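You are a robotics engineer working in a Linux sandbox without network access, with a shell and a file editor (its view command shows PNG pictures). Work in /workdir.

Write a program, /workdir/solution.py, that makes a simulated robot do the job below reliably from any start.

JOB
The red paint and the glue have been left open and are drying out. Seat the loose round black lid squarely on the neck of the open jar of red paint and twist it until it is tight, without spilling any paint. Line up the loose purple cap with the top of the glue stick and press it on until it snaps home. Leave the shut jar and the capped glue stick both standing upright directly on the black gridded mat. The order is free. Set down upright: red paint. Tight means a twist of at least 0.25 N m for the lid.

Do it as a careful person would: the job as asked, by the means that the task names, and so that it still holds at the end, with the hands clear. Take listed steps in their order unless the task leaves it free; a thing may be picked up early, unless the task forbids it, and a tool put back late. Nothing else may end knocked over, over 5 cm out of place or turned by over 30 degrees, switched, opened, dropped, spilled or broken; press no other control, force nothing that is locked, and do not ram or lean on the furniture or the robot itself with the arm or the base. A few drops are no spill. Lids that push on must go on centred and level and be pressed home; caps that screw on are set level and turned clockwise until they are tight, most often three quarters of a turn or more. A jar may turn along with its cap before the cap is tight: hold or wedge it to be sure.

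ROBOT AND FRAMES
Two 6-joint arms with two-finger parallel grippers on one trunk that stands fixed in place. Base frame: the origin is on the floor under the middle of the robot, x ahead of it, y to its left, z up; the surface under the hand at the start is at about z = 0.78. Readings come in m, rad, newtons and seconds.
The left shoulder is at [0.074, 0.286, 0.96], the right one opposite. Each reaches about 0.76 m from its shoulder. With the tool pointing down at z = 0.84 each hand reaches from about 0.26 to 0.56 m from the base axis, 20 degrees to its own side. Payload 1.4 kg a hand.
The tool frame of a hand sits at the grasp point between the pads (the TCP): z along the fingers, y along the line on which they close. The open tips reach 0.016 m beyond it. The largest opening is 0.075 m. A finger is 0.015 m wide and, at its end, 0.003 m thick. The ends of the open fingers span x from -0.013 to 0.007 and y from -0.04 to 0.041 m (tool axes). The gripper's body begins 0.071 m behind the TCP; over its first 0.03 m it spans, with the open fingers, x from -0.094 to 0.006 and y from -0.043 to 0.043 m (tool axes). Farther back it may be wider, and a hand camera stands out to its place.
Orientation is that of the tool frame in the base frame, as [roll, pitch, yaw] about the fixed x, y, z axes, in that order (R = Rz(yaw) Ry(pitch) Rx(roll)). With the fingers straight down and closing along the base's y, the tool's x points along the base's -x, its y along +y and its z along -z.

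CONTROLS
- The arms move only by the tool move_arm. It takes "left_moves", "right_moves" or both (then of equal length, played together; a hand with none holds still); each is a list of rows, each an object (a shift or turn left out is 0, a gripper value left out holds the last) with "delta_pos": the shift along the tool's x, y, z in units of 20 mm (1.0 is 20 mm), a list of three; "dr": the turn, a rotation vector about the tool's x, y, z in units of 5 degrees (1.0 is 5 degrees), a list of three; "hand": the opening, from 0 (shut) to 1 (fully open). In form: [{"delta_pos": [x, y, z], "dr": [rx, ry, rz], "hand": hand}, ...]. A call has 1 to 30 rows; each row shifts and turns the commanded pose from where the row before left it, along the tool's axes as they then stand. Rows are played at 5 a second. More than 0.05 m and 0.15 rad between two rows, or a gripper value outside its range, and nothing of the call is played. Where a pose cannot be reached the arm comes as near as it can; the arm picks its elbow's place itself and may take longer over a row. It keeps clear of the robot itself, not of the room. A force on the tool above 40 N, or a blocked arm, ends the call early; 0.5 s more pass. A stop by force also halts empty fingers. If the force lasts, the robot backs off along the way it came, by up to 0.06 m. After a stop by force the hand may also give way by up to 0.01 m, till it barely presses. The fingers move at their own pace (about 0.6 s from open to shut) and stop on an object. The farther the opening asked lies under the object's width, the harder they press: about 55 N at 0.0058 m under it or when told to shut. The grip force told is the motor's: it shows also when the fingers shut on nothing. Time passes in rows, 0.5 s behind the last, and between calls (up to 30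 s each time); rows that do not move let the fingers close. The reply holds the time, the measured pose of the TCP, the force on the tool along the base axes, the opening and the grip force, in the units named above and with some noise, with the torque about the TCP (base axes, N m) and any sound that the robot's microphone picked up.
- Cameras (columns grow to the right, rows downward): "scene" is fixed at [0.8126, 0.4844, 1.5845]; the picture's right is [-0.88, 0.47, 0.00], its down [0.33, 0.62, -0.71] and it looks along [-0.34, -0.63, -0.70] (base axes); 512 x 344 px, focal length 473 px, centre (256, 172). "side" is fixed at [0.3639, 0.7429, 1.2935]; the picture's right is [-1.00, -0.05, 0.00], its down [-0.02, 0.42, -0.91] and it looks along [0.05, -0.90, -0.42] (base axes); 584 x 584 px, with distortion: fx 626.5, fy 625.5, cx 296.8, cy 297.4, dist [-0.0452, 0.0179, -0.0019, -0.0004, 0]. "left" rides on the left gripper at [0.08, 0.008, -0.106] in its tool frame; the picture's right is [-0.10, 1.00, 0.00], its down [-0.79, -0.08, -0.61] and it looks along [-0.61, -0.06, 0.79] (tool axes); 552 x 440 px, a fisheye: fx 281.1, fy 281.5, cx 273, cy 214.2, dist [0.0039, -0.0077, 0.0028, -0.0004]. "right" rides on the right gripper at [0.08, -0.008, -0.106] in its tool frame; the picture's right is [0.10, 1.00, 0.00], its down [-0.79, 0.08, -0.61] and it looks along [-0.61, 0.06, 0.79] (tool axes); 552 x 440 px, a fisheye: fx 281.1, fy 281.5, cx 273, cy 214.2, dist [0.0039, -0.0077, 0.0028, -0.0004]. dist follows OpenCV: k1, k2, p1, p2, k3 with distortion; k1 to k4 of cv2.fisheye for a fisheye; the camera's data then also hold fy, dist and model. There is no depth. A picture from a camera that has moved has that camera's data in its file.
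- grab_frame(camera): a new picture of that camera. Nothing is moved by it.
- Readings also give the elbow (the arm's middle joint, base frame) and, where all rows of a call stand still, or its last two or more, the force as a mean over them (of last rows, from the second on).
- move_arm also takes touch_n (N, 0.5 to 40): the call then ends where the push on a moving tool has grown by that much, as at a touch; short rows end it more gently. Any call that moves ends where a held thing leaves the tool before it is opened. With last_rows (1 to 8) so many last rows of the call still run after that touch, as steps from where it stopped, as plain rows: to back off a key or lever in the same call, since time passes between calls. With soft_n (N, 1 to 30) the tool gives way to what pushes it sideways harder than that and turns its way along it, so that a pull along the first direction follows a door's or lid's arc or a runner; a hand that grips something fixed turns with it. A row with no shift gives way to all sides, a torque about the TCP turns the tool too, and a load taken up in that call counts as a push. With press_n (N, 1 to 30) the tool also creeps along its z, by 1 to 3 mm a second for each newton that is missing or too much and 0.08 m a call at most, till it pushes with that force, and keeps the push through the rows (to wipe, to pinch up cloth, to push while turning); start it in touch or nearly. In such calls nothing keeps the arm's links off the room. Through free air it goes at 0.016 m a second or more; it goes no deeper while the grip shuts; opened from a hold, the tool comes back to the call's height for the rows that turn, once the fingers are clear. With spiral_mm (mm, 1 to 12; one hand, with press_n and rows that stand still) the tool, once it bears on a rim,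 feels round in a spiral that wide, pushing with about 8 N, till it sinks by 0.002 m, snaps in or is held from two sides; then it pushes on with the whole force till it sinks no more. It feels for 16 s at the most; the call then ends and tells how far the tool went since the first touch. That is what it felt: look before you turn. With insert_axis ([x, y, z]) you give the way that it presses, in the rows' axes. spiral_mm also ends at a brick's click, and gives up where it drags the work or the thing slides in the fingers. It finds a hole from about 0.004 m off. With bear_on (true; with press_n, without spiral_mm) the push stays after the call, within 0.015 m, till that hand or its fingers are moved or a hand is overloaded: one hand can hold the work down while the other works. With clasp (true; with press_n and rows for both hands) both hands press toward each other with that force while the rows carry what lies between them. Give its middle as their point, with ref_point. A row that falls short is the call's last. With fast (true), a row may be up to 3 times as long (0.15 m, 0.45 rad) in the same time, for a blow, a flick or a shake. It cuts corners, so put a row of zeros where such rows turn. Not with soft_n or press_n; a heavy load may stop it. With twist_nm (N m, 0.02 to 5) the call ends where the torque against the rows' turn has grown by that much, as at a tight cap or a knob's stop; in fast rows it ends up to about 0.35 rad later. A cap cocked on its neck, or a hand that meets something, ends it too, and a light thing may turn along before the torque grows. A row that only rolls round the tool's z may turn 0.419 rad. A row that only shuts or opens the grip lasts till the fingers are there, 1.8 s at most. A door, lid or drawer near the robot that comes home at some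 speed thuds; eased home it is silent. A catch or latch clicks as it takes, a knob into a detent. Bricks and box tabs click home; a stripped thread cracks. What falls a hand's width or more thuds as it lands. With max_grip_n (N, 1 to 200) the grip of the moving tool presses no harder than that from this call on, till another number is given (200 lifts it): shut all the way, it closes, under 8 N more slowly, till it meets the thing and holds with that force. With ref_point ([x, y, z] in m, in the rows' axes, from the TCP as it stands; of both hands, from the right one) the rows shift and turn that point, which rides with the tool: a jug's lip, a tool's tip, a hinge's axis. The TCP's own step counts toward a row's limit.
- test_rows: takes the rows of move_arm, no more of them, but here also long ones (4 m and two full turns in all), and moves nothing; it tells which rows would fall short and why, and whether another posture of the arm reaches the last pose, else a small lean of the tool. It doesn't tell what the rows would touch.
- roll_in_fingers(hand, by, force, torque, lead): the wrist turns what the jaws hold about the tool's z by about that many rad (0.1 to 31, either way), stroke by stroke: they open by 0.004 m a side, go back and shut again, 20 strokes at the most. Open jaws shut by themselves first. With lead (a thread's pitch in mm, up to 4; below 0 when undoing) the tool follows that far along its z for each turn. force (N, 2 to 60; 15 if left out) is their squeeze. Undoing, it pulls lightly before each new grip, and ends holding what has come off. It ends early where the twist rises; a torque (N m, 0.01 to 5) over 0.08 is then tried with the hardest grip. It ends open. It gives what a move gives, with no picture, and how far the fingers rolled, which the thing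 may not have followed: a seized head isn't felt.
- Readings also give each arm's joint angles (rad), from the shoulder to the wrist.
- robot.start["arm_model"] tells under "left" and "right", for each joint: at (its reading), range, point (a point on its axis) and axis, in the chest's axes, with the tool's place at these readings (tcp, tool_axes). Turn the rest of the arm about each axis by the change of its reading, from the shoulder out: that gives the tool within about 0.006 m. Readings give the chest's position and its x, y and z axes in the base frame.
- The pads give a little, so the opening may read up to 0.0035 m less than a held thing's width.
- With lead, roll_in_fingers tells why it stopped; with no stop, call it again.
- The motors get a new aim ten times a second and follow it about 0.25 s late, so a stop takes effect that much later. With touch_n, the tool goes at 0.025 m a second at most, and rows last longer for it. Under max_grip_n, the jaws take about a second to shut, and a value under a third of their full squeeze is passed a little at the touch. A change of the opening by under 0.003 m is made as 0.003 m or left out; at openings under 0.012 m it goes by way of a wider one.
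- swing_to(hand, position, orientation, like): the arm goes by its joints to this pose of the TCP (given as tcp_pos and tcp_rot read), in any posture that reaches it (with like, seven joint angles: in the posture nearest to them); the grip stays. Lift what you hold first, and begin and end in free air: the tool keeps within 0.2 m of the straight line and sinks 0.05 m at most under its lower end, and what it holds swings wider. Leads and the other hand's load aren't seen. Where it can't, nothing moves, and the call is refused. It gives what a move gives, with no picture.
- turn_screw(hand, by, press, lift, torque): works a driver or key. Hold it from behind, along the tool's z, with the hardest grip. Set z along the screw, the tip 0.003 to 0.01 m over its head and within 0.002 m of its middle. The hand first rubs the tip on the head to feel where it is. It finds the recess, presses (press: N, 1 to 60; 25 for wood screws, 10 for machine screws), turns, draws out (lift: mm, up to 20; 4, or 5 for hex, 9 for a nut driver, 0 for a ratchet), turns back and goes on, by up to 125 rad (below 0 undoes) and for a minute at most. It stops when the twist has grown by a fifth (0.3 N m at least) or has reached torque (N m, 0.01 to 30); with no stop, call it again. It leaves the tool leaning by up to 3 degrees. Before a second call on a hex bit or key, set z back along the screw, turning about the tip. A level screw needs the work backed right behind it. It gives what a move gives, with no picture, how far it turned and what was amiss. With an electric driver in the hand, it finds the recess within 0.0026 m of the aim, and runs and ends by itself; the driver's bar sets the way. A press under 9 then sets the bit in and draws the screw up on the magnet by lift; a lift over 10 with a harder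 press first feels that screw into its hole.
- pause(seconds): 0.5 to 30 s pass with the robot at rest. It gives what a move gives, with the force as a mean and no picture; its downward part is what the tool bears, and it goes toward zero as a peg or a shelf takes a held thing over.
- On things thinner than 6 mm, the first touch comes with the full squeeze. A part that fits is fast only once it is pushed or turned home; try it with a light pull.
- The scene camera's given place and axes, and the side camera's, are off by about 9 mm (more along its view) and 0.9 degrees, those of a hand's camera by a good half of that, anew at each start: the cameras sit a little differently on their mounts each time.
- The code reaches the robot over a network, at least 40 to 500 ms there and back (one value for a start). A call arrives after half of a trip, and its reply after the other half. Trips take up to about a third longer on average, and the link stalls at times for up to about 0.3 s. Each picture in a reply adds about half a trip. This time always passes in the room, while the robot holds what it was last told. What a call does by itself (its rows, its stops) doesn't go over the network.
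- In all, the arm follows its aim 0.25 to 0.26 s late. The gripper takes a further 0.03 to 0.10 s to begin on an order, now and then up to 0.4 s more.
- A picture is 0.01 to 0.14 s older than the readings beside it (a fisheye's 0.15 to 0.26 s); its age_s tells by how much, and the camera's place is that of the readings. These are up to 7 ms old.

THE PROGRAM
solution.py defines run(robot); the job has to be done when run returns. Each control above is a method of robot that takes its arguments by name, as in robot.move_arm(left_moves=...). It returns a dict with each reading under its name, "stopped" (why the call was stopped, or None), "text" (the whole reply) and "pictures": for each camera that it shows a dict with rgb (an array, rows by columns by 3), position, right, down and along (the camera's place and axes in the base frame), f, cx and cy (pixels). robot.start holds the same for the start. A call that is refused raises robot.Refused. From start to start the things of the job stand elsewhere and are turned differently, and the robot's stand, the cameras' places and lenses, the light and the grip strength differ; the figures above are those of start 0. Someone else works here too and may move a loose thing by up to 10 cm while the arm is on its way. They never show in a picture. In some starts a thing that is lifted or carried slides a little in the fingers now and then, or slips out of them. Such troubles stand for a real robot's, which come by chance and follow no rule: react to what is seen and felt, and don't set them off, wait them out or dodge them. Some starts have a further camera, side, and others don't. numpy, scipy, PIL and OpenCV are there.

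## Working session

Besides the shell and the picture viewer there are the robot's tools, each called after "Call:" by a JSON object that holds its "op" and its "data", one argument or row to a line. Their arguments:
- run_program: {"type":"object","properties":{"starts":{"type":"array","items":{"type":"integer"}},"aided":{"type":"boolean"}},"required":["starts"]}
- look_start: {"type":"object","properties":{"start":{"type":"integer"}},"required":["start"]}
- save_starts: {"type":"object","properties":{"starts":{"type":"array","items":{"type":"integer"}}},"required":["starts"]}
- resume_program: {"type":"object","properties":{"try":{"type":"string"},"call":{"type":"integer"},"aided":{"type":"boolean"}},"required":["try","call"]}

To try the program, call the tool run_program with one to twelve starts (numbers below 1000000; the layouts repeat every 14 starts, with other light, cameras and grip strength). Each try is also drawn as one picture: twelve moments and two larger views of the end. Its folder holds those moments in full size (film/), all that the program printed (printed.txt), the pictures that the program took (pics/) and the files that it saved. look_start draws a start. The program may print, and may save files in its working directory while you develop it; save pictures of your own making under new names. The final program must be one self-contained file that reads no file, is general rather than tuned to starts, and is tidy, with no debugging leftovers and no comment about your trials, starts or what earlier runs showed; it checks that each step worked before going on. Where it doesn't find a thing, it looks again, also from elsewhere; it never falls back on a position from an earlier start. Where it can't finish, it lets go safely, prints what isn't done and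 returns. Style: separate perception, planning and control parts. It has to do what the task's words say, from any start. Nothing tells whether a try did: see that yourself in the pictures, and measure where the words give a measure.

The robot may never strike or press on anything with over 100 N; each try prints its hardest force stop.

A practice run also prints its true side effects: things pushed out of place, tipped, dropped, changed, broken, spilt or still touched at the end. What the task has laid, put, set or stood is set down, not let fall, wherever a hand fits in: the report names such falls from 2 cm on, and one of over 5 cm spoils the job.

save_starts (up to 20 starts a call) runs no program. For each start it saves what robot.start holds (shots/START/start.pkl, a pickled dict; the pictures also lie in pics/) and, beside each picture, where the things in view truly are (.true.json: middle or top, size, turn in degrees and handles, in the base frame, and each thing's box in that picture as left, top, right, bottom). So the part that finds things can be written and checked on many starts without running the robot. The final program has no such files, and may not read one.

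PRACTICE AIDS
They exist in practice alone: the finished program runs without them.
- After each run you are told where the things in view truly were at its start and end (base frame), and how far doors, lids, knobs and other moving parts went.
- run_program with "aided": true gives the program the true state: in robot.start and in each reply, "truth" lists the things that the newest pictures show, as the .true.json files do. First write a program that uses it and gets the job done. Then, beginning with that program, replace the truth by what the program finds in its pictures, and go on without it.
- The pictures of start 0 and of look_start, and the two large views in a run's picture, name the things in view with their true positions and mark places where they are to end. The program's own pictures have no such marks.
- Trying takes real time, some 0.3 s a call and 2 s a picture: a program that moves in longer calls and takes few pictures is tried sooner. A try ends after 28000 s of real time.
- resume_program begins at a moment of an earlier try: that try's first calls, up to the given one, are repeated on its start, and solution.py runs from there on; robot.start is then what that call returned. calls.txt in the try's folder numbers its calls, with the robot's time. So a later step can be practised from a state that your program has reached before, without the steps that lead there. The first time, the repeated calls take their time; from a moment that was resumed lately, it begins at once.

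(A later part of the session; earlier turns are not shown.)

View /workdir/pics/m_scene0.png

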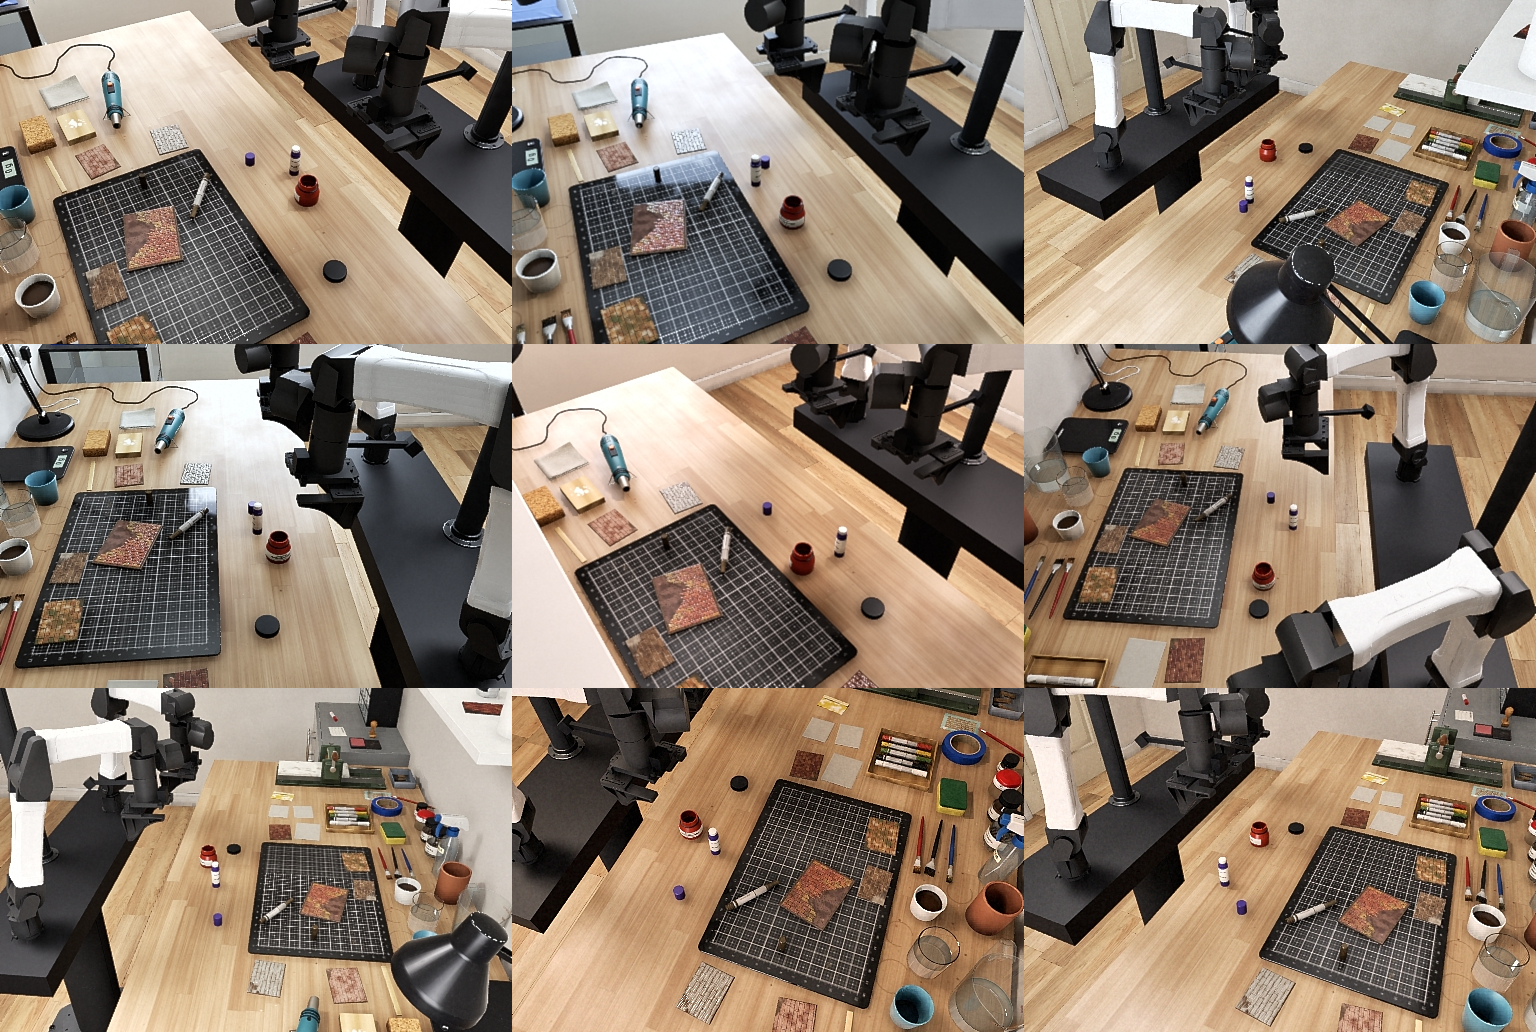

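View /workdir/pics/m_scene1.png

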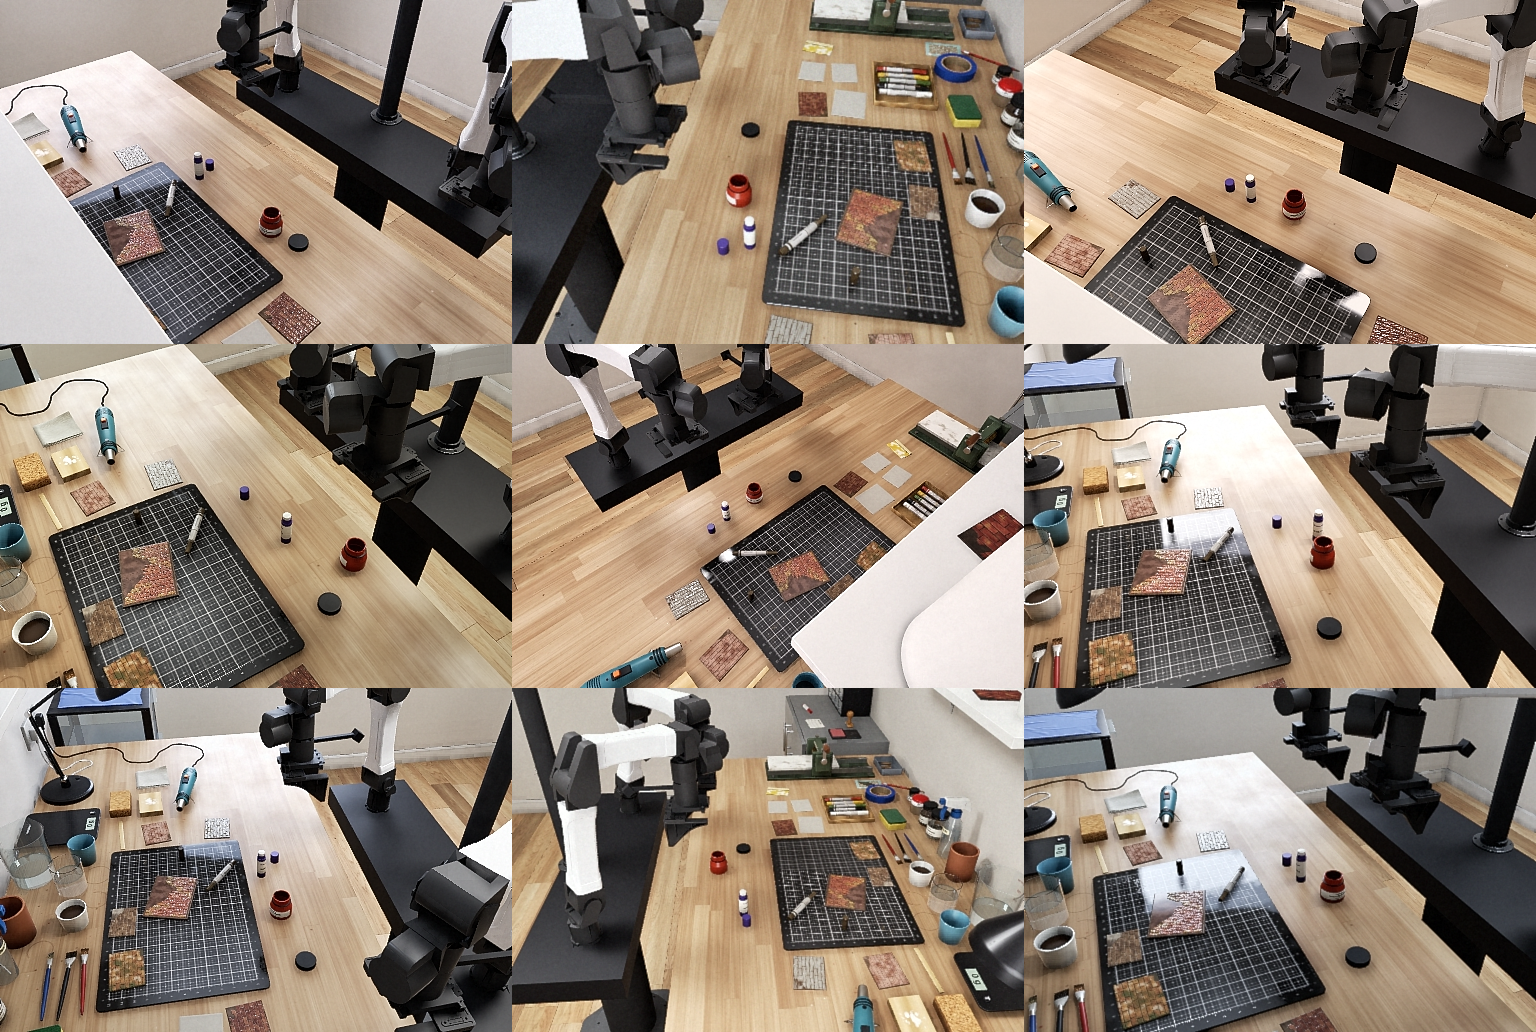

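```bash
cd /workdir; python3 -c "
from PIL import Image
W=Image.new('RGB',(552*3,440*2))
for i,(s,c) in enumerate([(1,'left'),(1,'right'),(5,'left'),(7,'right'),(10,'right'),(12,'left')]):
    im=Image.open(f'shots/{s}/pics/000_{c}.png'); W.paste(im,((i%3)*552,(i//3)*440))
W.save('pics/m_hand.png')
W=Image.new('RGB',(500*3,500*2))
for i in range(6):
    im=Image.open(f'shots/{i+1}/pics/000_side.png'); W.paste(im.resize((500,500)),((i%3)*500,(i//3)*500))
W.save('pics/m_side.png')
im=Image.open('shots/0/pics/000_side.png').crop((240,270,380,470)).resize((840,1200),Image.LANCZOS); im.save('pics/z.png')
"
python3 -c "
import pickle
for s in range(20):
    d=pickle.load(open(f'/workdir/shots/{s}/start.pkl','rb'))
    print(s,[(c,p['position'].round(2).tolist(),p['f']) for c,p in d['pictures'].items()])
"
```

```text
0 [('scene', [0.81, 0.48, 1.58], 472.6), ('right', [0.23, -0.25, 1.12], 281.1), ('left', [0.19, 0.05, 1.12], 281.1), ('side', [0.36, 0.74, 1.29], 626.5)]
1 [('scene', [0.75, 0.6, 1.48], 471.6), ('right', [0.22, -0.17, 1.12], 281.1), ('left', [0.18, 0.09, 1.12], 281.1), ('side', [0.95, 1.46, 1.34], 745.8)]
2 [('scene', [1.0, -1.0, 1.61], 472.6), ('right', [0.21, -0.17, 1.12], 281.1), ('left', [0.18, 0.1, 1.12], 281.1), ('side', [0.73, 0.8, 1.14], 526.8)]
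3 [('scene', [0.46, 0.68, 1.49], 472.6), ('right', [0.2, -0.2, 1.12], 281.1), ('left', [0.18, 0.1, 1.12], 281.1), ('side', [0.66, 1.57, 1.21], 745.8)]
4 [('scene', [0.92, 0.47, 1.57], 472.6), ('right', [0.2, -0.18, 1.12], 281.1), ('left', [0.18, 0.08, 1.12], 281.1), ('side', [-0.03, 0.66, 1.15], 691.7)]
5 [('scene', [0.35, 0.68, 1.73], 472.6), ('right', [0.21, -0.17, 1.12], 281.1), ('left', [0.21, 0.43, 1.12], 281.1), ('side', [0.53, -0.88, 1.32], 472.9)]
6 [('scene', [0.65, -1.07, 1.62], 472.6), ('right', [0.18, -0.08, 1.12], 281.1), ('left', [0.21, 0.18, 1.12], 281.1), ('side', [0.08, -1.16, 1.15], 661.9)]
7 [('scene', [0.73, -0.64, 1.64], 440.0), ('right', [0.21, -0.18, 1.12], 281.1), ('left', [0.18, 0.08, 1.12], 281.1), ('side', [0.95, 1.01, 1.23], 745.8)]
8 [('scene', [0.75, -0.77, 1.47], 397.1), ('right', [0.22, -0.15, 1.12], 281.1), ('left', [0.18, 0.08, 1.12], 281.1), ('side', [0.61, 0.82, 1.21], 539.2)]
9 [('scene', [0.97, 0.65, 1.59], 472.6), ('right', [0.22, -0.15, 1.12], 281.1), ('left', [0.19, 0.46, 1.12], 281.1), ('side', [1.02, -0.66, 1.31], 570.9)]
10 [('scene', [0.58, -0.66, 1.55], 472.3), ('right', [0.21, -0.17, 1.12], 281.1), ('left', [0.18, 0.09, 1.12], 281.1), ('side', [0.26, 0.78, 1.28], 730.5)]
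11 [('scene', [0.97, 0.26, 1.67], 472.6), ('right', [0.21, -0.18, 1.12], 281.1), ('left', [0.19, 0.06, 1.12], 281.1), ('side', [0.58, 0.8, 1.23], 609.9)]
12 [('scene', [0.81, 0.59, 1.59], 472.6), ('right', [0.18, -0.08, 1.12], 281.1), ('left', [0.21, 0.17, 1.12], 281.1), ('side', [0.95, 1.15, 1.21], 693.0)]
13 [('scene', [0.95, -0.42, 1.65], 325.2), ('right', [0.2, -0.19, 1.12], 281.1), ('left', [0.18, 0.08, 1.12], 281.1), ('side', [0.94, 0.69, 1.22], 604.9)]
14 [('scene', [0.69, 0.65, 1.44], 472.6), ('right', [0.24, -0.24, 1.12], 281.1), ('left', [0.19, 0.06, 1.12], 281.1), ('side', [0.57, 1.48, 1.46], 745.8)]
15 [('scene', [0.59, 0.77, 1.62], 472.6), ('right', [0.2, -0.19, 1.12], 281.1), ('left', [0.2, 0.44, 1.12], 281.1), ('side', [0.4, -0.84, 1.22], 489.5)]
16 [('scene', [0.43, -1.12, 1.63], 472.6), ('right', [0.17, -0.11, 1.12], 281.1), ('left', [0.18, 0.08, 1.12], 281.1), ('side', [0.81, 0.74, 1.26], 522.0)]
17 [('scene', [0.74, 0.68, 1.4], 472.6), ('right', [0.2, -0.2, 1.12], 281.1), ('left', [0.18, 0.09, 1.12], 281.1), ('side', [0.52, -1.21, 1.43], 743.2)]
18 [('scene', [1.01, -0.55, 1.52], 343.2), ('right', [0.22, -0.16, 1.12], 281.1), ('left', [0.18, 0.08, 1.12], 281.1), ('side', [0.52, -0.93, 1.16], 507.8)]
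19 [('scene', [0.44, 0.5, 1.65], 472.6), ('right', [0.2, -0.19, 1.12], 281.1), ('left', [0.18, 0.1, 1.12], 281.1), ('side', [0.45, -0.97, 1.22], 481.1)]
```

View /workdir/pics/m_hand.png

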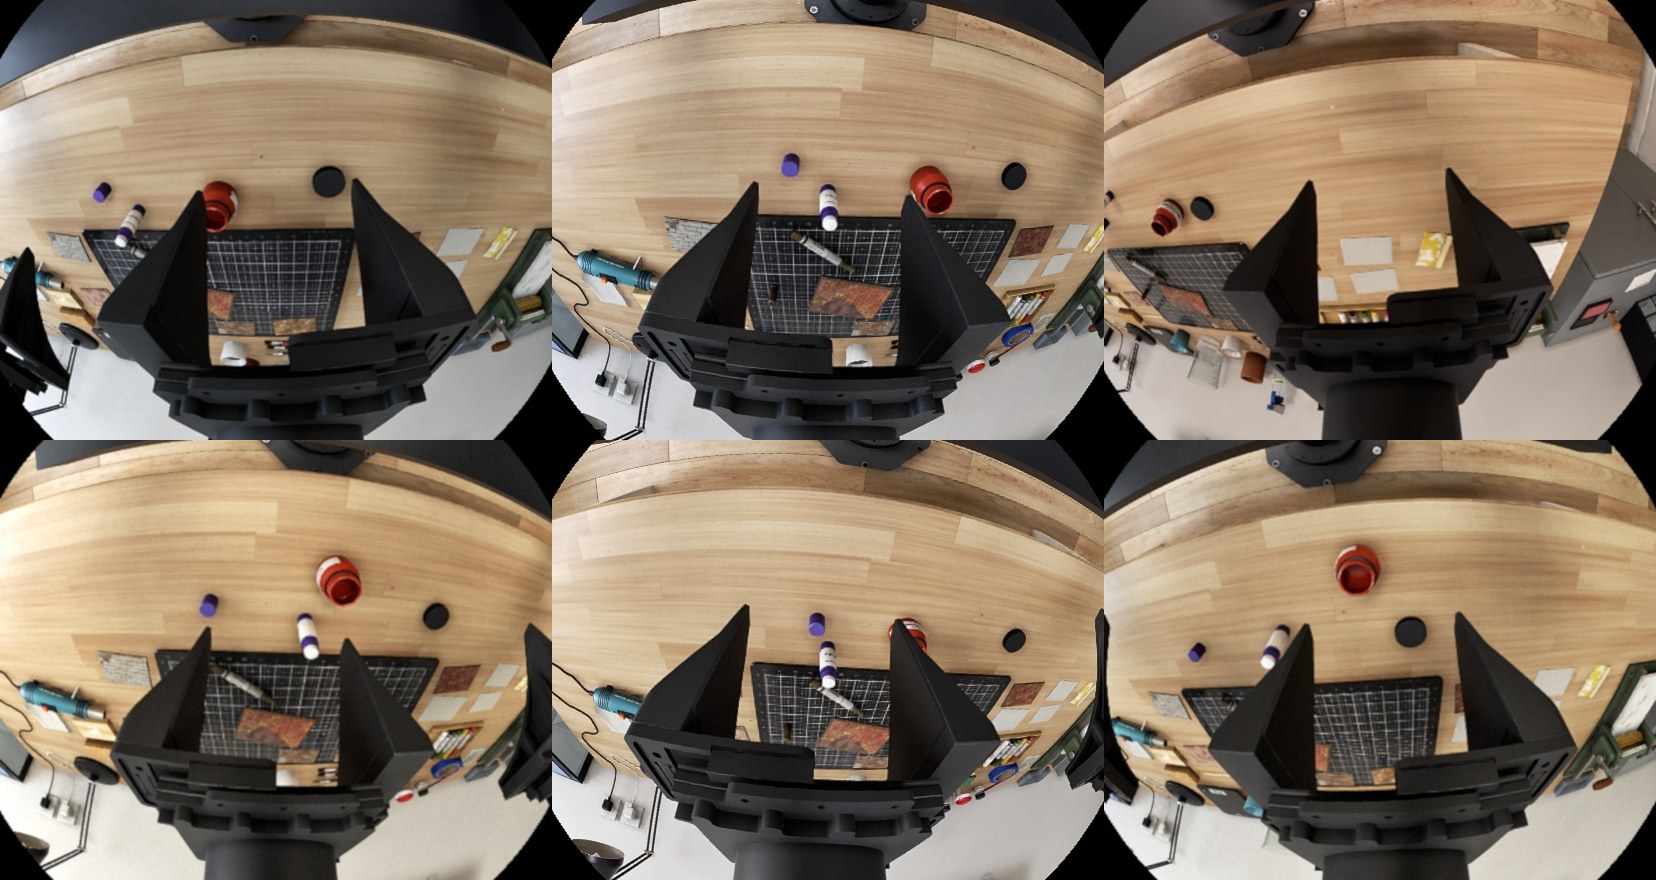

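View /workdir/pics/m_side.png

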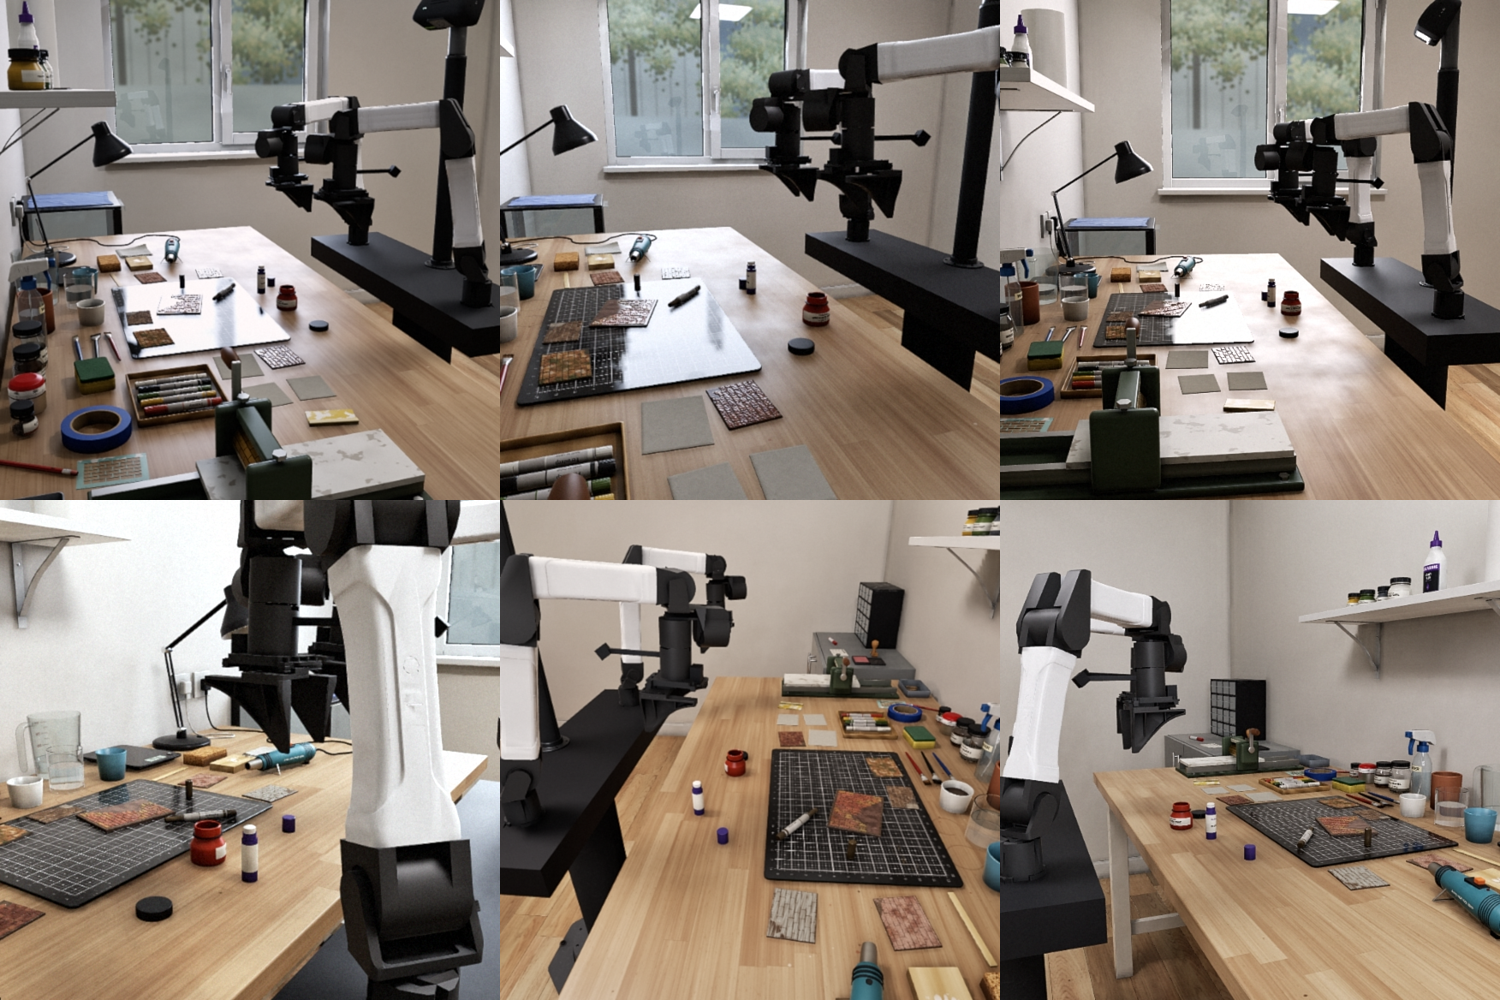

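View /workdir/pics/z.png

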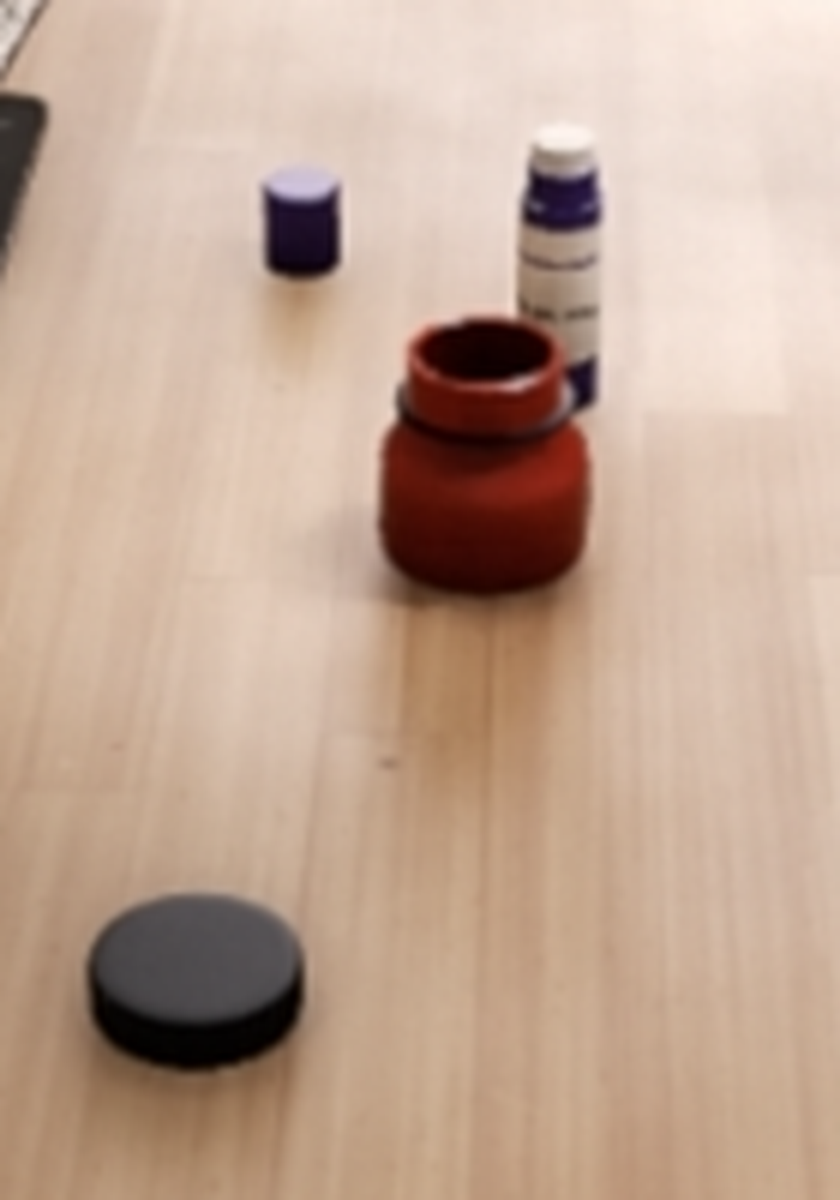

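```bash
cd /workdir; cat > solution.py <<'E'
import numpy as np, time, pickle, os
from scipy.spatial.transform import Rotation as Rot
def show(tag,r,h='right'):
    print(tag,r['t'],r[h+'_tcp_pos'],r[h+'_tcp_rot'],r[h+'_ft_force'],r[h+'_moment'],r['stopped'],list(r.get('pictures',{})))
def run(robot):
    print(os.getcwd(), [a for a in dir(robot) if not a.startswith('_')])
    s=robot.start; print(s.keys()); show('start',s)
    print(s.get('truth'))
    t=time.time()
    r=robot.move_arm(right_moves=[{}]*2); show('null',r); print(r['text']); print(r.keys(), time.time()-t)
    r=robot.move_arm(right_moves=[{}]*2); show('null',r)
    r=robot.move_arm(right_moves=[{'delta_pos':[-1,0,1]}]*4); show('fwd-down 80',r)
    r=robot.pause(seconds=1); show('pause',r)
    r=robot.move_arm(right_moves=[{}]*2); show('null',r)
    for i in range(6):
        r=robot.move_arm(right_moves=[{'delta_pos':[0,0.05,0]}]); show('y+1',r)
    for i in range(6):
        r=robot.move_arm(right_moves=[{'delta_pos':[0,-0.05,0]}]); show('y-1',r)
    for i in range(6):
        r=robot.move_arm(right_moves=[{'delta_pos':[0.05,0,0]}]); show('x-1',r)
    for i in range(6):
        r=robot.move_arm(right_moves=[{'delta_pos':[0,0,-0.05]}]); show('z+1',r)
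    t=time.time()
    r=robot.grab_frame(camera='right'); print(r['text'],r.keys(),time.time()-t)
    r=robot.test_rows(right_moves=[{'delta_pos':[-10,0,0]}]); print(r)
    r=robot.swing_to(hand='right',position=[0.35,-0.2,0.95],orientation=[3.14159,0,3.14159]); show('swing',r); print(r['text'])
E
```

```text
(no output)
```

Call:
{"op": "run_program", "data": {
  "starts": [0],
  "aided": true
}}

```text
start 0: the program ran to its end; ended at 31 s after 32 calls; force stops 0; side effects: none; picture: runs/002_start0/film.png
truly, at the start (base frame, m): brick red paint jar middle [0.373, -0.089, 0.809], turned 8.0 degrees; glass craft mat top [0.695, -0.1, 0.786], turned -90.0 degrees; glue stick middle [0.354, -0.172, 0.82], turned 173.0 degrees; glue stick cap middle [0.43, -0.25, 0.793], turned -90.0 degrees; lid middle [0.43, 0.1, 0.786], turned -90.0 degrees; brown crayon twist knob middle [0.547, -0.244, 0.794], turned to 1260.0 degrees (shut 0.0, open 1260.0); brown crayon middle [0.579, -0.204, 0.794], turned -129.0 degrees; brown crayon stick middle [0.613, -0.162, 0.794], slid to 0.028 (shut 0.0, open 0.028); wet paste panel middle [0.57, -0.425, 0.782], turned -96.0 degrees; brown crayon cap middle [0.68, -0.29, 0.806], turned -90.0 degrees; glazed brick panel middle [0.575, 0.23, 0.782], turned -85.0 degrees
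truly, at the end (base frame, m): brick red paint jar middle [0.373, -0.089, 0.809], turned 8.0 degrees; glass craft mat top [0.695, -0.1, 0.786], turned -90.0 degrees; glue stick middle [0.354, -0.172, 0.82], turned 173.0 degrees; glue stick cap middle [0.43, -0.25, 0.793], turned -90.0 degrees; brown crayon twist knob middle [0.547, -0.244, 0.794], turned to 1260.0 degrees (shut 0.0, open 1260.0); brown crayon middle [0.579, -0.204, 0.794], turned -129.0 degrees; lid middle [0.43, 0.1, 0.786], turned -90.0 degrees; brown crayon stick middle [0.613, -0.162, 0.794], slid to 0.028 (shut 0.0, open 0.028); wet paste panel middle [0.57, -0.425, 0.782], turned -96.0 degrees; brown crayon cap middle [0.68, -0.29, 0.806], turned -90.0 degrees; glass craft mat middle [0.695, -0.1, 0.783], turned -90.0 degrees; ruined brick wall panel middle [0.713, -0.145, 0.79], turned -104.0 degrees; glazed brick panel middle [0.575, 0.23, 0.782], turned -85.0 degrees
truly, parts that move: brown crayon twist knob turns from 0 (shut) to 1260 (open) degrees: 1260 at the start, 1260 to 1260 on the way, 1260 at the end; brown crayon stick slides from 0 (shut) to 28 (open) mm: 28 at the start, 28 to 28 on the way, 28 at the end
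: 'glue stick cap', 'centre': [0.43, -0.25, 0.793], 'size': [0.023, 0.023, 0.026], 'yaw': -90.0, 'tilt': 0, 'foot_top_z': [0.78, 0.806]}, {'name': 'brown crayon twist knob', 'centre': [0.547, -0.244, 0.794], 'handles': [[0.547, -0.244, 0.794]], 'moves': 'turns', 'axis': [0.63, 0.78, 0.0], 'pivot': [0.541, -0.251, 0.794], 'now': 1260.0, 'shut_open': [0.0, 1260.0]}, {'name': 'brown crayon', 'centre': [0.579, -0.204, 0.794], 'size': [0.014, 0.014, 0.085], 'yaw': -129.0, 'tilt': 90, 'foot_top_z': [0.786, 0.801]}, {'name': 'brown crayon stick', 'centre': [0.613, -0.162, 0.794], 'moves': 'slides', 'axis': [0.63, 0.78, 0.0], 'now': 0.028, 'shut_open': [0.0, 0.028]}, {'name': 'lid', 'centre': [0.43, 0.1, 0.786], 'size': [0.046, 0.046, 0.013], 'yaw': -90.0, 'tilt': 0, 'foot_top_z': [0.78, 0.793]}, {'name': 'wet paste panel', 'centre': [0.57, -0.425, 0.782], 'size': [0.1, 0.075, 0.004], 'yaw': -96.0, 'tilt': 0, 'foot_top_z': [0.78, 0.784]}, {'name': 'brown crayon cap', 'centre': [0.68, -0.29, 0.806], 'size': [0.015, 0.015, 0.04], 'yaw': -90.0, 'tilt': 0, 'foot_top_z': [0.786, 0.826]}, {'name': 'ruined brick wall panel', 'centre': [0.713, -0.145, 0.79], 'size': [0.146, 0.11, 0.006], 'yaw': -104.0, 'tilt': 0, 'foot_top_z': [0.786, 0.793]}, {'name': 'glass craft mat', 'centre': [0.695, -0.1, 0.783], 'size': [0.508, 0.356, 0.006], 'yaw': -90.0, 'tilt': 0, 'foot_top_z': [0.78, 0.786]}, {'name': 'glazed brick panel', 'centre': [0.575, 0.23, 0.782], 'size': [0.1, 0.075, 0.004], 'yaw': -85.0, 'tilt': 0, 'foot_top_z': [0.78, 0.784]}, {'name': 'powdered panel', 'centre': [0.75, -0.43, 0.782], 'size': [0.1, 0.075, 0.004], 'yaw': -82.0, 'tilt': 0, 'foot_top_z': [0.78, 0.784]}], 'pictures': {}}
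swing 31.3 [0.3513, -0.2008, 0.9484] [3.136, -0.005, -3.138] [4.8, 2.1, 1.2] [-0.01, 0.05, 0.06] None []
t: 31.3
left_tcp_pos: [0.2696, 0.0408, 1.0175]
left_tcp_rot: [-3.135, 0.004, 3.138]
left_ft_force: [0.5, 0.7, 0.4]
left_moment: [0.02, 0.0, -0.01]
left_finger_gap: 0.075
left_grasp_force: 0.1
left_joint angles: [0.796, 0.363, 0.0, 1.243, 1.527, 1.569, 0.794]
left_elbow: [0.14, 0.2189, 1.2072]
right_tcp_pos: [0.3513, -0.2008, 0.9484]
right_tcp_rot: [3.136, -0.005, -3.138]
right_ft_force: [4.8, 2.1, 1.2]
right_moment: [-0.01, 0.05, 0.06]
right_finger_gap: 0.075
right_grasp_force: 0.1
right_joint angles: [0.284, 0.305, 0.0, 1.599, 1.241, 1.564, 0.281]
right_elbow: [0.1551, -0.2721, 1.212]
chest position: [0.0, -0.0001, 0.96]
chest axes: [[1.0, 0.0, 0.0], [0.0, 1.0, 0.0], [0.0, 0.0, 1.0]]
```

```bash
cd /workdir; ls runs/002_start0 runs/002_start0/pics | head -40; cut -c1-260 runs/002_start0/printed.txt | head -100; cat runs/002_start0/calls.txt | head -8
```

```text
runs/002_start0:
calls.txt
film
film.png
pics
printed.txt
solution.py

runs/002_start0/pics:
000_left.json
000_left.png
000_right.json
000_right.png
000_scene.json
000_scene.png
000_side.json
000_side.png
035_right.json
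035_right.png
/workdir/runs/002_start0 ['Refused', 'start']
dict_keys(['stopped', 'text', 't', 'left_tcp_pos', 'left_tcp_rot', 'left_ft_force', 'left_moment', 'left_finger_gap', 'left_grasp_force', 'left_joint angles', 'left_elbow', 'right_tcp_pos', 'right_tcp_rot', 'right_ft_force', 'right_moment', 'right_finger_gap',
start 0.0 [0.3139, -0.2386, 1.0163] [3.134, 0.002, 3.141] [-1.1, -0.4, 0.6] [0.02, 0.02, 0.02] None ['scene', 'right', 'left', 'side']
[{'name': 'brick red paint jar', 'centre': [0.373, -0.089, 0.809], 'size': [0.054, 0.054, 0.058], 'yaw': 8.0, 'tilt': 0, 'foot_top_z': [0.78, 0.838]}, {'name': 'glass craft mat', 'top': [0.695, -0.1, 0.786], 'size': [0.46, 0.31], 'yaw': -90.0}, {'name': 'glue 
null 1.1 [0.3139, -0.2386, 1.0163] [3.134, 0.002, 3.141] [0.5, -1.0, 0.1] [0.02, -0.02, 0.03] None []
t: 1.1
left_tcp_pos: [0.2695, 0.0408, 1.0174]
left_tcp_rot: [-3.136, 0.003, 3.138]
left_ft_force: [-1.1, -0.3, 0.7]
left_mean force: [-0.14, -0.22, 0.29]
left_moment: [-0.06, 0.0, 0.0]
left_finger_gap: 0.075
left_grasp_force: 0.0
left_joint angles: [0.796, 0.363, 0.0, 1.243, 1.527, 1.569, 0.794]
left_elbow: [0.14, 0.2189, 1.2072]
right_tcp_pos: [0.3139, -0.2386, 1.0163]
right_tcp_rot: [3.134, 0.002, 3.141]
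right_ft_force: [0.5, -1.0, 0.1]
right_mean force: [0.04, 0.17, -0.47]
right_moment: [0.02, -0.02, 0.03]
right_finger_gap: 0.075
right_grasp_force: 0.0
right_joint angles: [0.199, 0.129, 0.0, 1.543, 1.466, 1.564, 0.199]
right_elbow: [0.1129, -0.289, 1.2222]
right joints allow a turn about the tool's z of: [1.92, -2.443]
chest position: [0.0, -0.0001, 0.96]
chest axes: [[1.0, 0.0, 0.0], [0.0, 1.0, 0.0], [0.0, 0.0, 1.0]]
dict_keys(['stopped', 'text', 't', 'left_tcp_pos', 'left_tcp_rot', 'left_ft_force', 'left_mean force', 'left_moment', 'left_finger_gap', 'left_grasp_force', 'left_joint angles', 'left_elbow', 'right_tcp_pos', 'right_tcp_rot', 'right_ft_force', 'right_mean forc
null 2.2 [0.3139, -0.2386, 1.0163] [3.134, 0.002, 3.141] [-0.8, 0.9, 0.3] [0.05, 0.0, 0.03] None []
fwd-down 80 3.9 [0.3926, -0.2356, 0.9371] [3.134, 0.0, 3.14] [-6.1, 0.0, -1.0] [-0.02, 0.04, -0.03] None []
pause 5.6 [0.3926, -0.2356, 0.9372] [3.134, 0.0, 3.14] [-5.0, 0.0, -1.4] [0.01, 0.0, -0.05] None []
null 6.8 [0.3927, -0.2356, 0.9372] [3.134, 0.0, 3.14] [-4.4, 0.1, -1.7] [0.01, 0.02, -0.04] None []
y+1 7.7 [0.3934, -0.2355, 0.9377] [3.134, 0.003, 3.14] [-4.9, -0.4, -1.7] [0.01, 0.01, 0.0] None []
y+1 8.7 [0.3935, -0.2352, 0.9375] [3.134, 0.003, 3.14] [-4.3, -0.6, -1.5] [-0.02, 0.03, -0.01] None []
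y+1 9.7 [0.3937, -0.2346, 0.9378] [3.134, 0.003, 3.141] [-0.8, -1.6, 0.8] [0.01, 0.04, 0.0] None []
y+1 10.6 [0.3936, -0.2342, 0.9377] [3.134, 0.003, -3.14] [-0.6, -0.2, 0.9] [0.01, 0.02, 0.03] None []
y+1 11.6 [0.3935, -0.2341, 0.9376] [3.134, 0.003, -3.14] [-5.9, -0.6, -0.8] [0.02, 0.05, 0.03] None []
y+1 12.5 [0.3934, -0.2335, 0.9377] [3.134, 0.003, -3.14] [-2.6, -1.2, -0.3] [0.01, 0.04, 0.04] None []
y-1 13.5 [0.3935, -0.2338, 0.9376] [3.134, 0.003, -3.14] [-2.8, 0.0, -0.5] [-0.02, 0.01, 0.04] None []
y-1 14.4 [0.3935, -0.2343, 0.9377] [3.134, 0.003, 3.141] [-0.9, 0.3, 0.0] [0.04, 0.03, 0.01] None []
y-1 15.3 [0.3936, -0.2346, 0.9376] [3.134, 0.003, 3.14] [-1.0, 0.1, 1.0] [-0.02, 0.01, -0.04] None []
y-1 16.3 [0.3936, -0.2347, 0.9376] [3.134, 0.003, 3.14] [-1.2, 0.0, 1.3] [0.01, 0.05, -0.01] None []
y-1 17.2 [0.394, -0.235, 0.9372] [3.135, 0.005, 3.14] [-2.3, -0.3, -0.4] [0.0, 0.04, -0.05] None []
y-1 18.2 [0.394, -0.2352, 0.9373] [3.135, 0.005, 3.14] [-0.8, 0.3, 1.0] [0.0, 0.02, -0.05] None []
x-1 19.1 [0.3941, -0.236, 0.9372] [3.135, 0.005, 3.14] [1.1, 0.9, 1.2] [0.05, 0.04, -0.04] None []
x-1 20.1 [0.3929, -0.2362, 0.9365] [3.135, 0.002, 3.14] [2.5, 1.3, 1.0] [-0.03, 0.05, -0.01] None []
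x-1 21.0 [0.3913, -0.237, 0.9344] [3.136, -0.005, 3.14] [5.1, 0.7, 1.6] [-0.01, 0.03, -0.04] None []
x-1 22.0 [0.3911, -0.2369, 0.9344] [3.136, -0.005, 3.14] [4.0, 1.6, 0.5] [0.02, 0.01, -0.01] None []
x-1 23.0 [0.3896, -0.2372, 0.9341] [3.136, -0.009, 3.14] [5.5, 1.0, 0.5] [0.03, 0.06, -0.04] None []
x-1 23.9 [0.3884, -0.2374, 0.9335] [3.136, -0.01, 3.14] [5.0, 1.6, 0.8] [0.01, -0.01, -0.01] None []
z+1 24.9 [0.3883, -0.2371, 0.9335] [3.136, -0.01, 3.14] [4.1, 0.2, 0.4] [-0.03, 0.02, -0.01] None []
z+1 25.9 [0.3882, -0.2373, 0.9336] [3.136, -0.01, 3.14] [0.7, -0.8, -0.2] [0.0, 0.02, -0.05] None []
z+1 26.8 [0.3879, -0.2374, 0.9338] [3.138, -0.012, 3.14] [0.9, 0.1, -2.1] [-0.04, -0.02, -0.02] None []
z+1 27.7 [0.3873, -0.2375, 0.9342] [3.138, -0.014, 3.14] [0.5, 0.2, -1.1] [0.03, -0.02, 0.03] None []
z+1 28.7 [0.3872, -0.2378, 0.9353] [3.138, -0.014, 3.14] [1.0, 0.9, -3.0] [0.02, -0.06, -0.02] None []
z+1 29.7 [0.3871, -0.2371, 0.9359] [3.138, -0.014, 3.141] [0.3, 0.2, -1.5] [-0.02, -0.03, 0.03] None []
taken dict_keys(['stopped', 'text', 'taken', 'truth', 'pictures']) 1.8290700912475586
{'stopped': None, 'text': 'right hand would fall short: row 1 (row 1: joint 4 at its end (1 is at the shoulder); short by 0.106 m and 0.0 rad; no clear posture reaches the last pose from here; it does with the tool turned by [0.367, -0.367, 0.0] rad about the 
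swing 31.3 [0.3513, -0.2008, 0.9484] [3.136, -0.005, -3.138] [4.8, 2.1, 1.2] [-0.01, 0.05, 0.06] None []
t: 31.3
left_tcp_pos: [0.2696, 0.0408, 1.0175]
left_tcp_rot: [-3.135, 0.004, 3.138]
left_ft_force: [0.5, 0.7, 0.4]
left_moment: [0.02, 0.0, -0.01]
left_finger_gap: 0.075
left_grasp_force: 0.1
left_joint angles: [0.796, 0.363, 0.0, 1.243, 1.527, 1.569, 0.794]
left_elbow: [0.14, 0.2189, 1.2072]
right_tcp_pos: [0.3513, -0.2008, 0.9484]
right_tcp_rot: [3.136, -0.005, -3.138]
right_ft_force: [4.8, 2.1, 1.2]
right_moment: [-0.01, 0.05, 0.06]
right_finger_gap: 0.075
right_grasp_force: 0.1
right_joint angles: [0.284, 0.305, 0.0, 1.599, 1.241, 1.564, 0.281]
right_elbow: [0.1551, -0.2721, 1.212]
chest position: [0.0, -0.0001, 0.96]
chest axes: [[1.0, 0.0, 0.0], [0.0, 1.0, 0.0], [0.0, 0.0, 1.0]]
1 1.1 s move_arm
2 2.2 s move_arm
3 3.9 s move_arm
4 5.6 s pause
5 6.8 s move_arm
6 7.7 s move_arm
7 8.7 s move_arm
8 9.7 s move_arm
```

```bash
mkdir -p /workdir/dev; cd /workdir/dev; cat > base.py <<'E'
import numpy as np, time, pickle, os, cv2
from scipy.spatial.transform import Rotation as Rot
def rv(v): return Rot.from_rotvec(v).as_matrix()
def logR(R): return Rot.from_matrix(R).as_rotvec()
def pose(R,p):
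    T=np.eye(4);T[:3,:3]=R;T[:3,3]=p;return T
def inv(T): return pose(T[:3,:3].T,-T[:3,:3].T@T[:3,3])
DOWN=np.diag([-1.,1,-1])
def tool_R(az,tilt):
    return rv([0,0,az])@rv([0,-tilt,0])@DOWN
def read_pose(r,h): return pose(Rot.from_euler('xyz',r[h+'_tcp_rot']).as_matrix(),r[h+'_tcp_pos'])
IDX=[0,1,3,4,5,6]
class Kin:
    def __init__(s,start,h):
        m=start['arm_model'][h]
        c=np.array(start['chest position'])
        s.q0=np.array(m['at'])[IDX]; s.ax=np.array(m['axis'])[IDX]; s.ax/=np.linalg.norm(s.ax,axis=1)[:,None]
        s.pt=np.array(m['point'])[IDX]+c; s.rng=np.array(m['range'])[IDX]
        R=np.array(m['tool_axes']).T; U,_,V=np.linalg.svd(R)
        s.T0=pose(U@V,np.array(m['tcp'])+c)
    def fk(s,q,jac=False):
        T=np.eye(4);A=[];P=[]
        for i in range(6):
            A.append(T[:3,:3]@s.ax[i]);P.append(T[:3,:3]@s.pt[i]+T[:3,3])
            R=cv2.Rodrigues(s.ax[i]*(q[i]-s.q0[i]))[0]
            T=T@pose(R,s.pt[i]-R@s.pt[i])
        T=T@s.T0
        if not jac: return T
        A=np.array(A);P=np.array(P)
        return T,np.vstack([np.cross(A,T[:3,3]-P).T,A.T]),P
    def ik(s,T,q=None,it=60):
        q=s.q0.copy() if q is None else np.array(q,float)
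        W=np.array([1,1,1,.2,.2,.2])
        for _ in range(it):
            C,J,_p=s.fk(q,True)
            e=np.r_[T[:3,3]-C[:3,3],cv2.Rodrigues(T[:3,:3]@C[:3,:3].T)[0].ravel()]*W
            if np.linalg.norm(e)<1e-6: break
            J=J*W[:,None]
            d=np.linalg.solve(J.T@J+1e-5*np.eye(6),J.T@e)
            q=np.clip(q+d*min(1,.4/np.abs(d).max()),s.rng[:,0],s.rng[:,1])
        return q,np.linalg.norm(e)
class Arm:
    def __init__(s,robot,h,log):
        s.robot=robot;s.h=h;s.kin=Kin(robot.start,h);s.r=robot.start;s.cmd=read_pose(s.r,h);s.log=log
    def rows(s,poses):
        out=[];C=s.cmd
        for T in poses:
            D=inv(C)@T
            out.append({'delta_pos':(D[:3,3]/.02).tolist(),'dr':(np.degrees(logR(D[:3,:3]))/5).tolist()});C=T
        return out
    def line(s,T,step=.03,turn=.12):
        w=logR(T[:3,:3]@s.cmd[:3,:3].T);d=T[:3,3]-s.cmd[:3,3]
        n=max(1,int(np.ceil(max(np.linalg.norm(d)/step,np.linalg.norm(w)/turn))))
        return [pose(rv(w*k/n)@s.cmd[:3,:3],s.cmd[:3,3]+d*k/n) for k in range(1,n+1)]
    def play(s,poses,hand=None,tag='',**kw):
        for i in range(0,len(poses),30):
            rows=s.rows(poses[i:i+30])
            if hand is not None:
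                for r in rows: r['hand']=hand
            s.r=s.robot.move_arm(**{s.h+'_moves':rows},**kw)
            s.cmd=poses[i:i+30][-1]
            s.note(tag)
            if s.r['stopped']:
                print('STOP',s.r['stopped']); s.cmd=s.T; break
        return s.r
    def note(s,tag):
        s.log.append(dict(tag=tag,h=s.h,cmd=s.cmd.copy(),r={k:v for k,v in s.r.items() if k not in('pictures','arm_model')}))
    def go(s,T,step=.03,turn=.12,still=0,**kw): return s.play(s.line(T,step,turn)+[T]*still,**kw)
    def swing(s,T,tag='swing'):
        s.r=s.robot.swing_to(hand=s.h,position=T[:3,3].tolist(),orientation=Rot.from_matrix(T[:3,:3]).as_euler('xyz').tolist());s.cmd=T;s.note(tag)
    @property
    def T(s): return read_pose(s.r,s.h)
    def shot(s,cam=None,tag=''):
        cam=cam or s.h
        r=s.robot.grab_frame(camera=cam);p=r['pictures'][cam]
        s.log.append(dict(tag=tag,h=s.h,cam=cam,pic=p,truth=r.get('truth'),cmd=s.cmd.copy(),r={k:v for k,v in s.r.items() if k not in('pictures','arm_model')}))
        return p
class Cam:
    def __init__(s,p):
        s.rgb=p['rgb'];s.f=np.array([p['f'],p.get('fy',p['f'])]);s.c=np.array([p['cx'],p['cy']]);s.model=p.get('model');s.k=np.array(p.get('dist',[0]*5),float)
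        U,_,V=np.linalg.svd(np.array([p['right'],p['down'],p['along']]).T)
        s.T=pose(U@V,p['position'])
    def proj_local(s,P):
        x,y,z=P[...,0],P[...,1],P[...,2]
        if s.model=='fisheye':
            r=np.hypot(x,y)+1e-12;t=np.arctan2(r,z);t2=t*t;k=s.k
            g=t*(1+t2*(k[0]+t2*(k[1]+t2*(k[2]+t2*k[3]))))/r
            return np.stack([x*g,y*g],-1)*s.f+s.c
        x=x/z;y=y/z;r2=x*x+y*y;k=s.k
        g=1+r2*(k[0]+r2*(k[1]+r2*k[4]))
        return np.stack([x*g+2*k[2]*x*y+k[3]*(r2+2*x*x),y*g+k[2]*(r2+2*y*y)+2*k[3]*x*y],-1)*s.f+s.c
    def proj(s,P,T=None):
        T=s.T if T is None else T
        return s.proj_local((np.asarray(P)-T[:3,3])@T[:3,:3])
    def rays_local(s,uv):
        m=(np.asarray(uv,float)-s.c)/s.f
        if s.model=='fisheye':
            d=np.linalg.norm(m,axis=-1)+1e-12;t=d.copy();k=s.k
            for _ in range(5):
                t2=t*t;t=d/(1+t2*(k[0]+t2*(k[1]+t2*(k[2]+t2*k[3]))))
            return np.concatenate([m*(np.sin(t)/d)[...,None],np.cos(t)[...,None]],-1)
        x=m.copy();one=np.ones(m.shape[:-1]+(1,))
        for _ in range(6): x=x+m-(s.proj_local(np.concatenate([x,one],-1))-s.c)/s.f
        v=np.concatenate([x,one],-1);return v/np.linalg.norm(v,axis=-1,keepdims=True)
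    def hit(s,uv,z,T=None):
        T=s.T if T is None else T
        d=s.rays_local(uv)@T[:3,:3].T
        return T[:3,3]+d*((z-T[2,3])/d[...,2])[...,None]
E
cat > e2.py <<'E'
def run(robot):
    log=[]
    A={h:Arm(robot,h,log) for h in('left','right')}
    A['left'].swing(pose(tool_R(0,0),[.3,.35,1.0]))
    A['right'].swing(pose(tool_R(0,0),[.3,-.35,1.0]))
    A['left'].shot('scene')
    rng=np.random.default_rng(0)
    for h,sg in(('right',-1),('left',1)):
        a=A[h]
        P=[(.35,.3,.98,0,0),(.42,.25,.92,0,0),(.38,.1,.95,-20,0),(.38,.0,.93,-40,0),(.38,.0,.93,30,0),(.38,.0,.93,-100,0),(.4,.1,1.0,-30,-20),(.45,.1,.95,-30,20),(.5,.1,.93,-30,40),(.58,.05,.9,-25,45),(.45,.2,.92,-60,30),(.45,.2,.92,20,30),(.33,.15,.92,0,-15),(.42,.25,.92,0,0)]
        for x,y,z,az,t in P:
            T=pose(tool_R(np.radians(az*sg),np.radians(t)),[x,y*sg,z])
            q,e=a.kin.ik(T)
            if e>1e-3: print('skip',x,y,z,az,t); continue
            a.go(T,still=2,tag='pose'); a.shot()
        T=a.cmd.copy()
        q,_=a.kin.ik(T)
        for j in range(6):
            for d in [.01]*4+[-.01]*8+[.01]*4:
                q[j]+=d*(.5 if j<3 else 1)
                a.go(a.kin.fk(q),tag=f'j{j}')
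            if h=='left' and j==0: break
        a.go(pose(tool_R(0,0),[.3,.35*sg,1.0]))
    pickle.dump((robot.start,log),open('log.pkl','wb'))
E
cat base.py e2.py > ../solution.py
```

```text
(no output)
```

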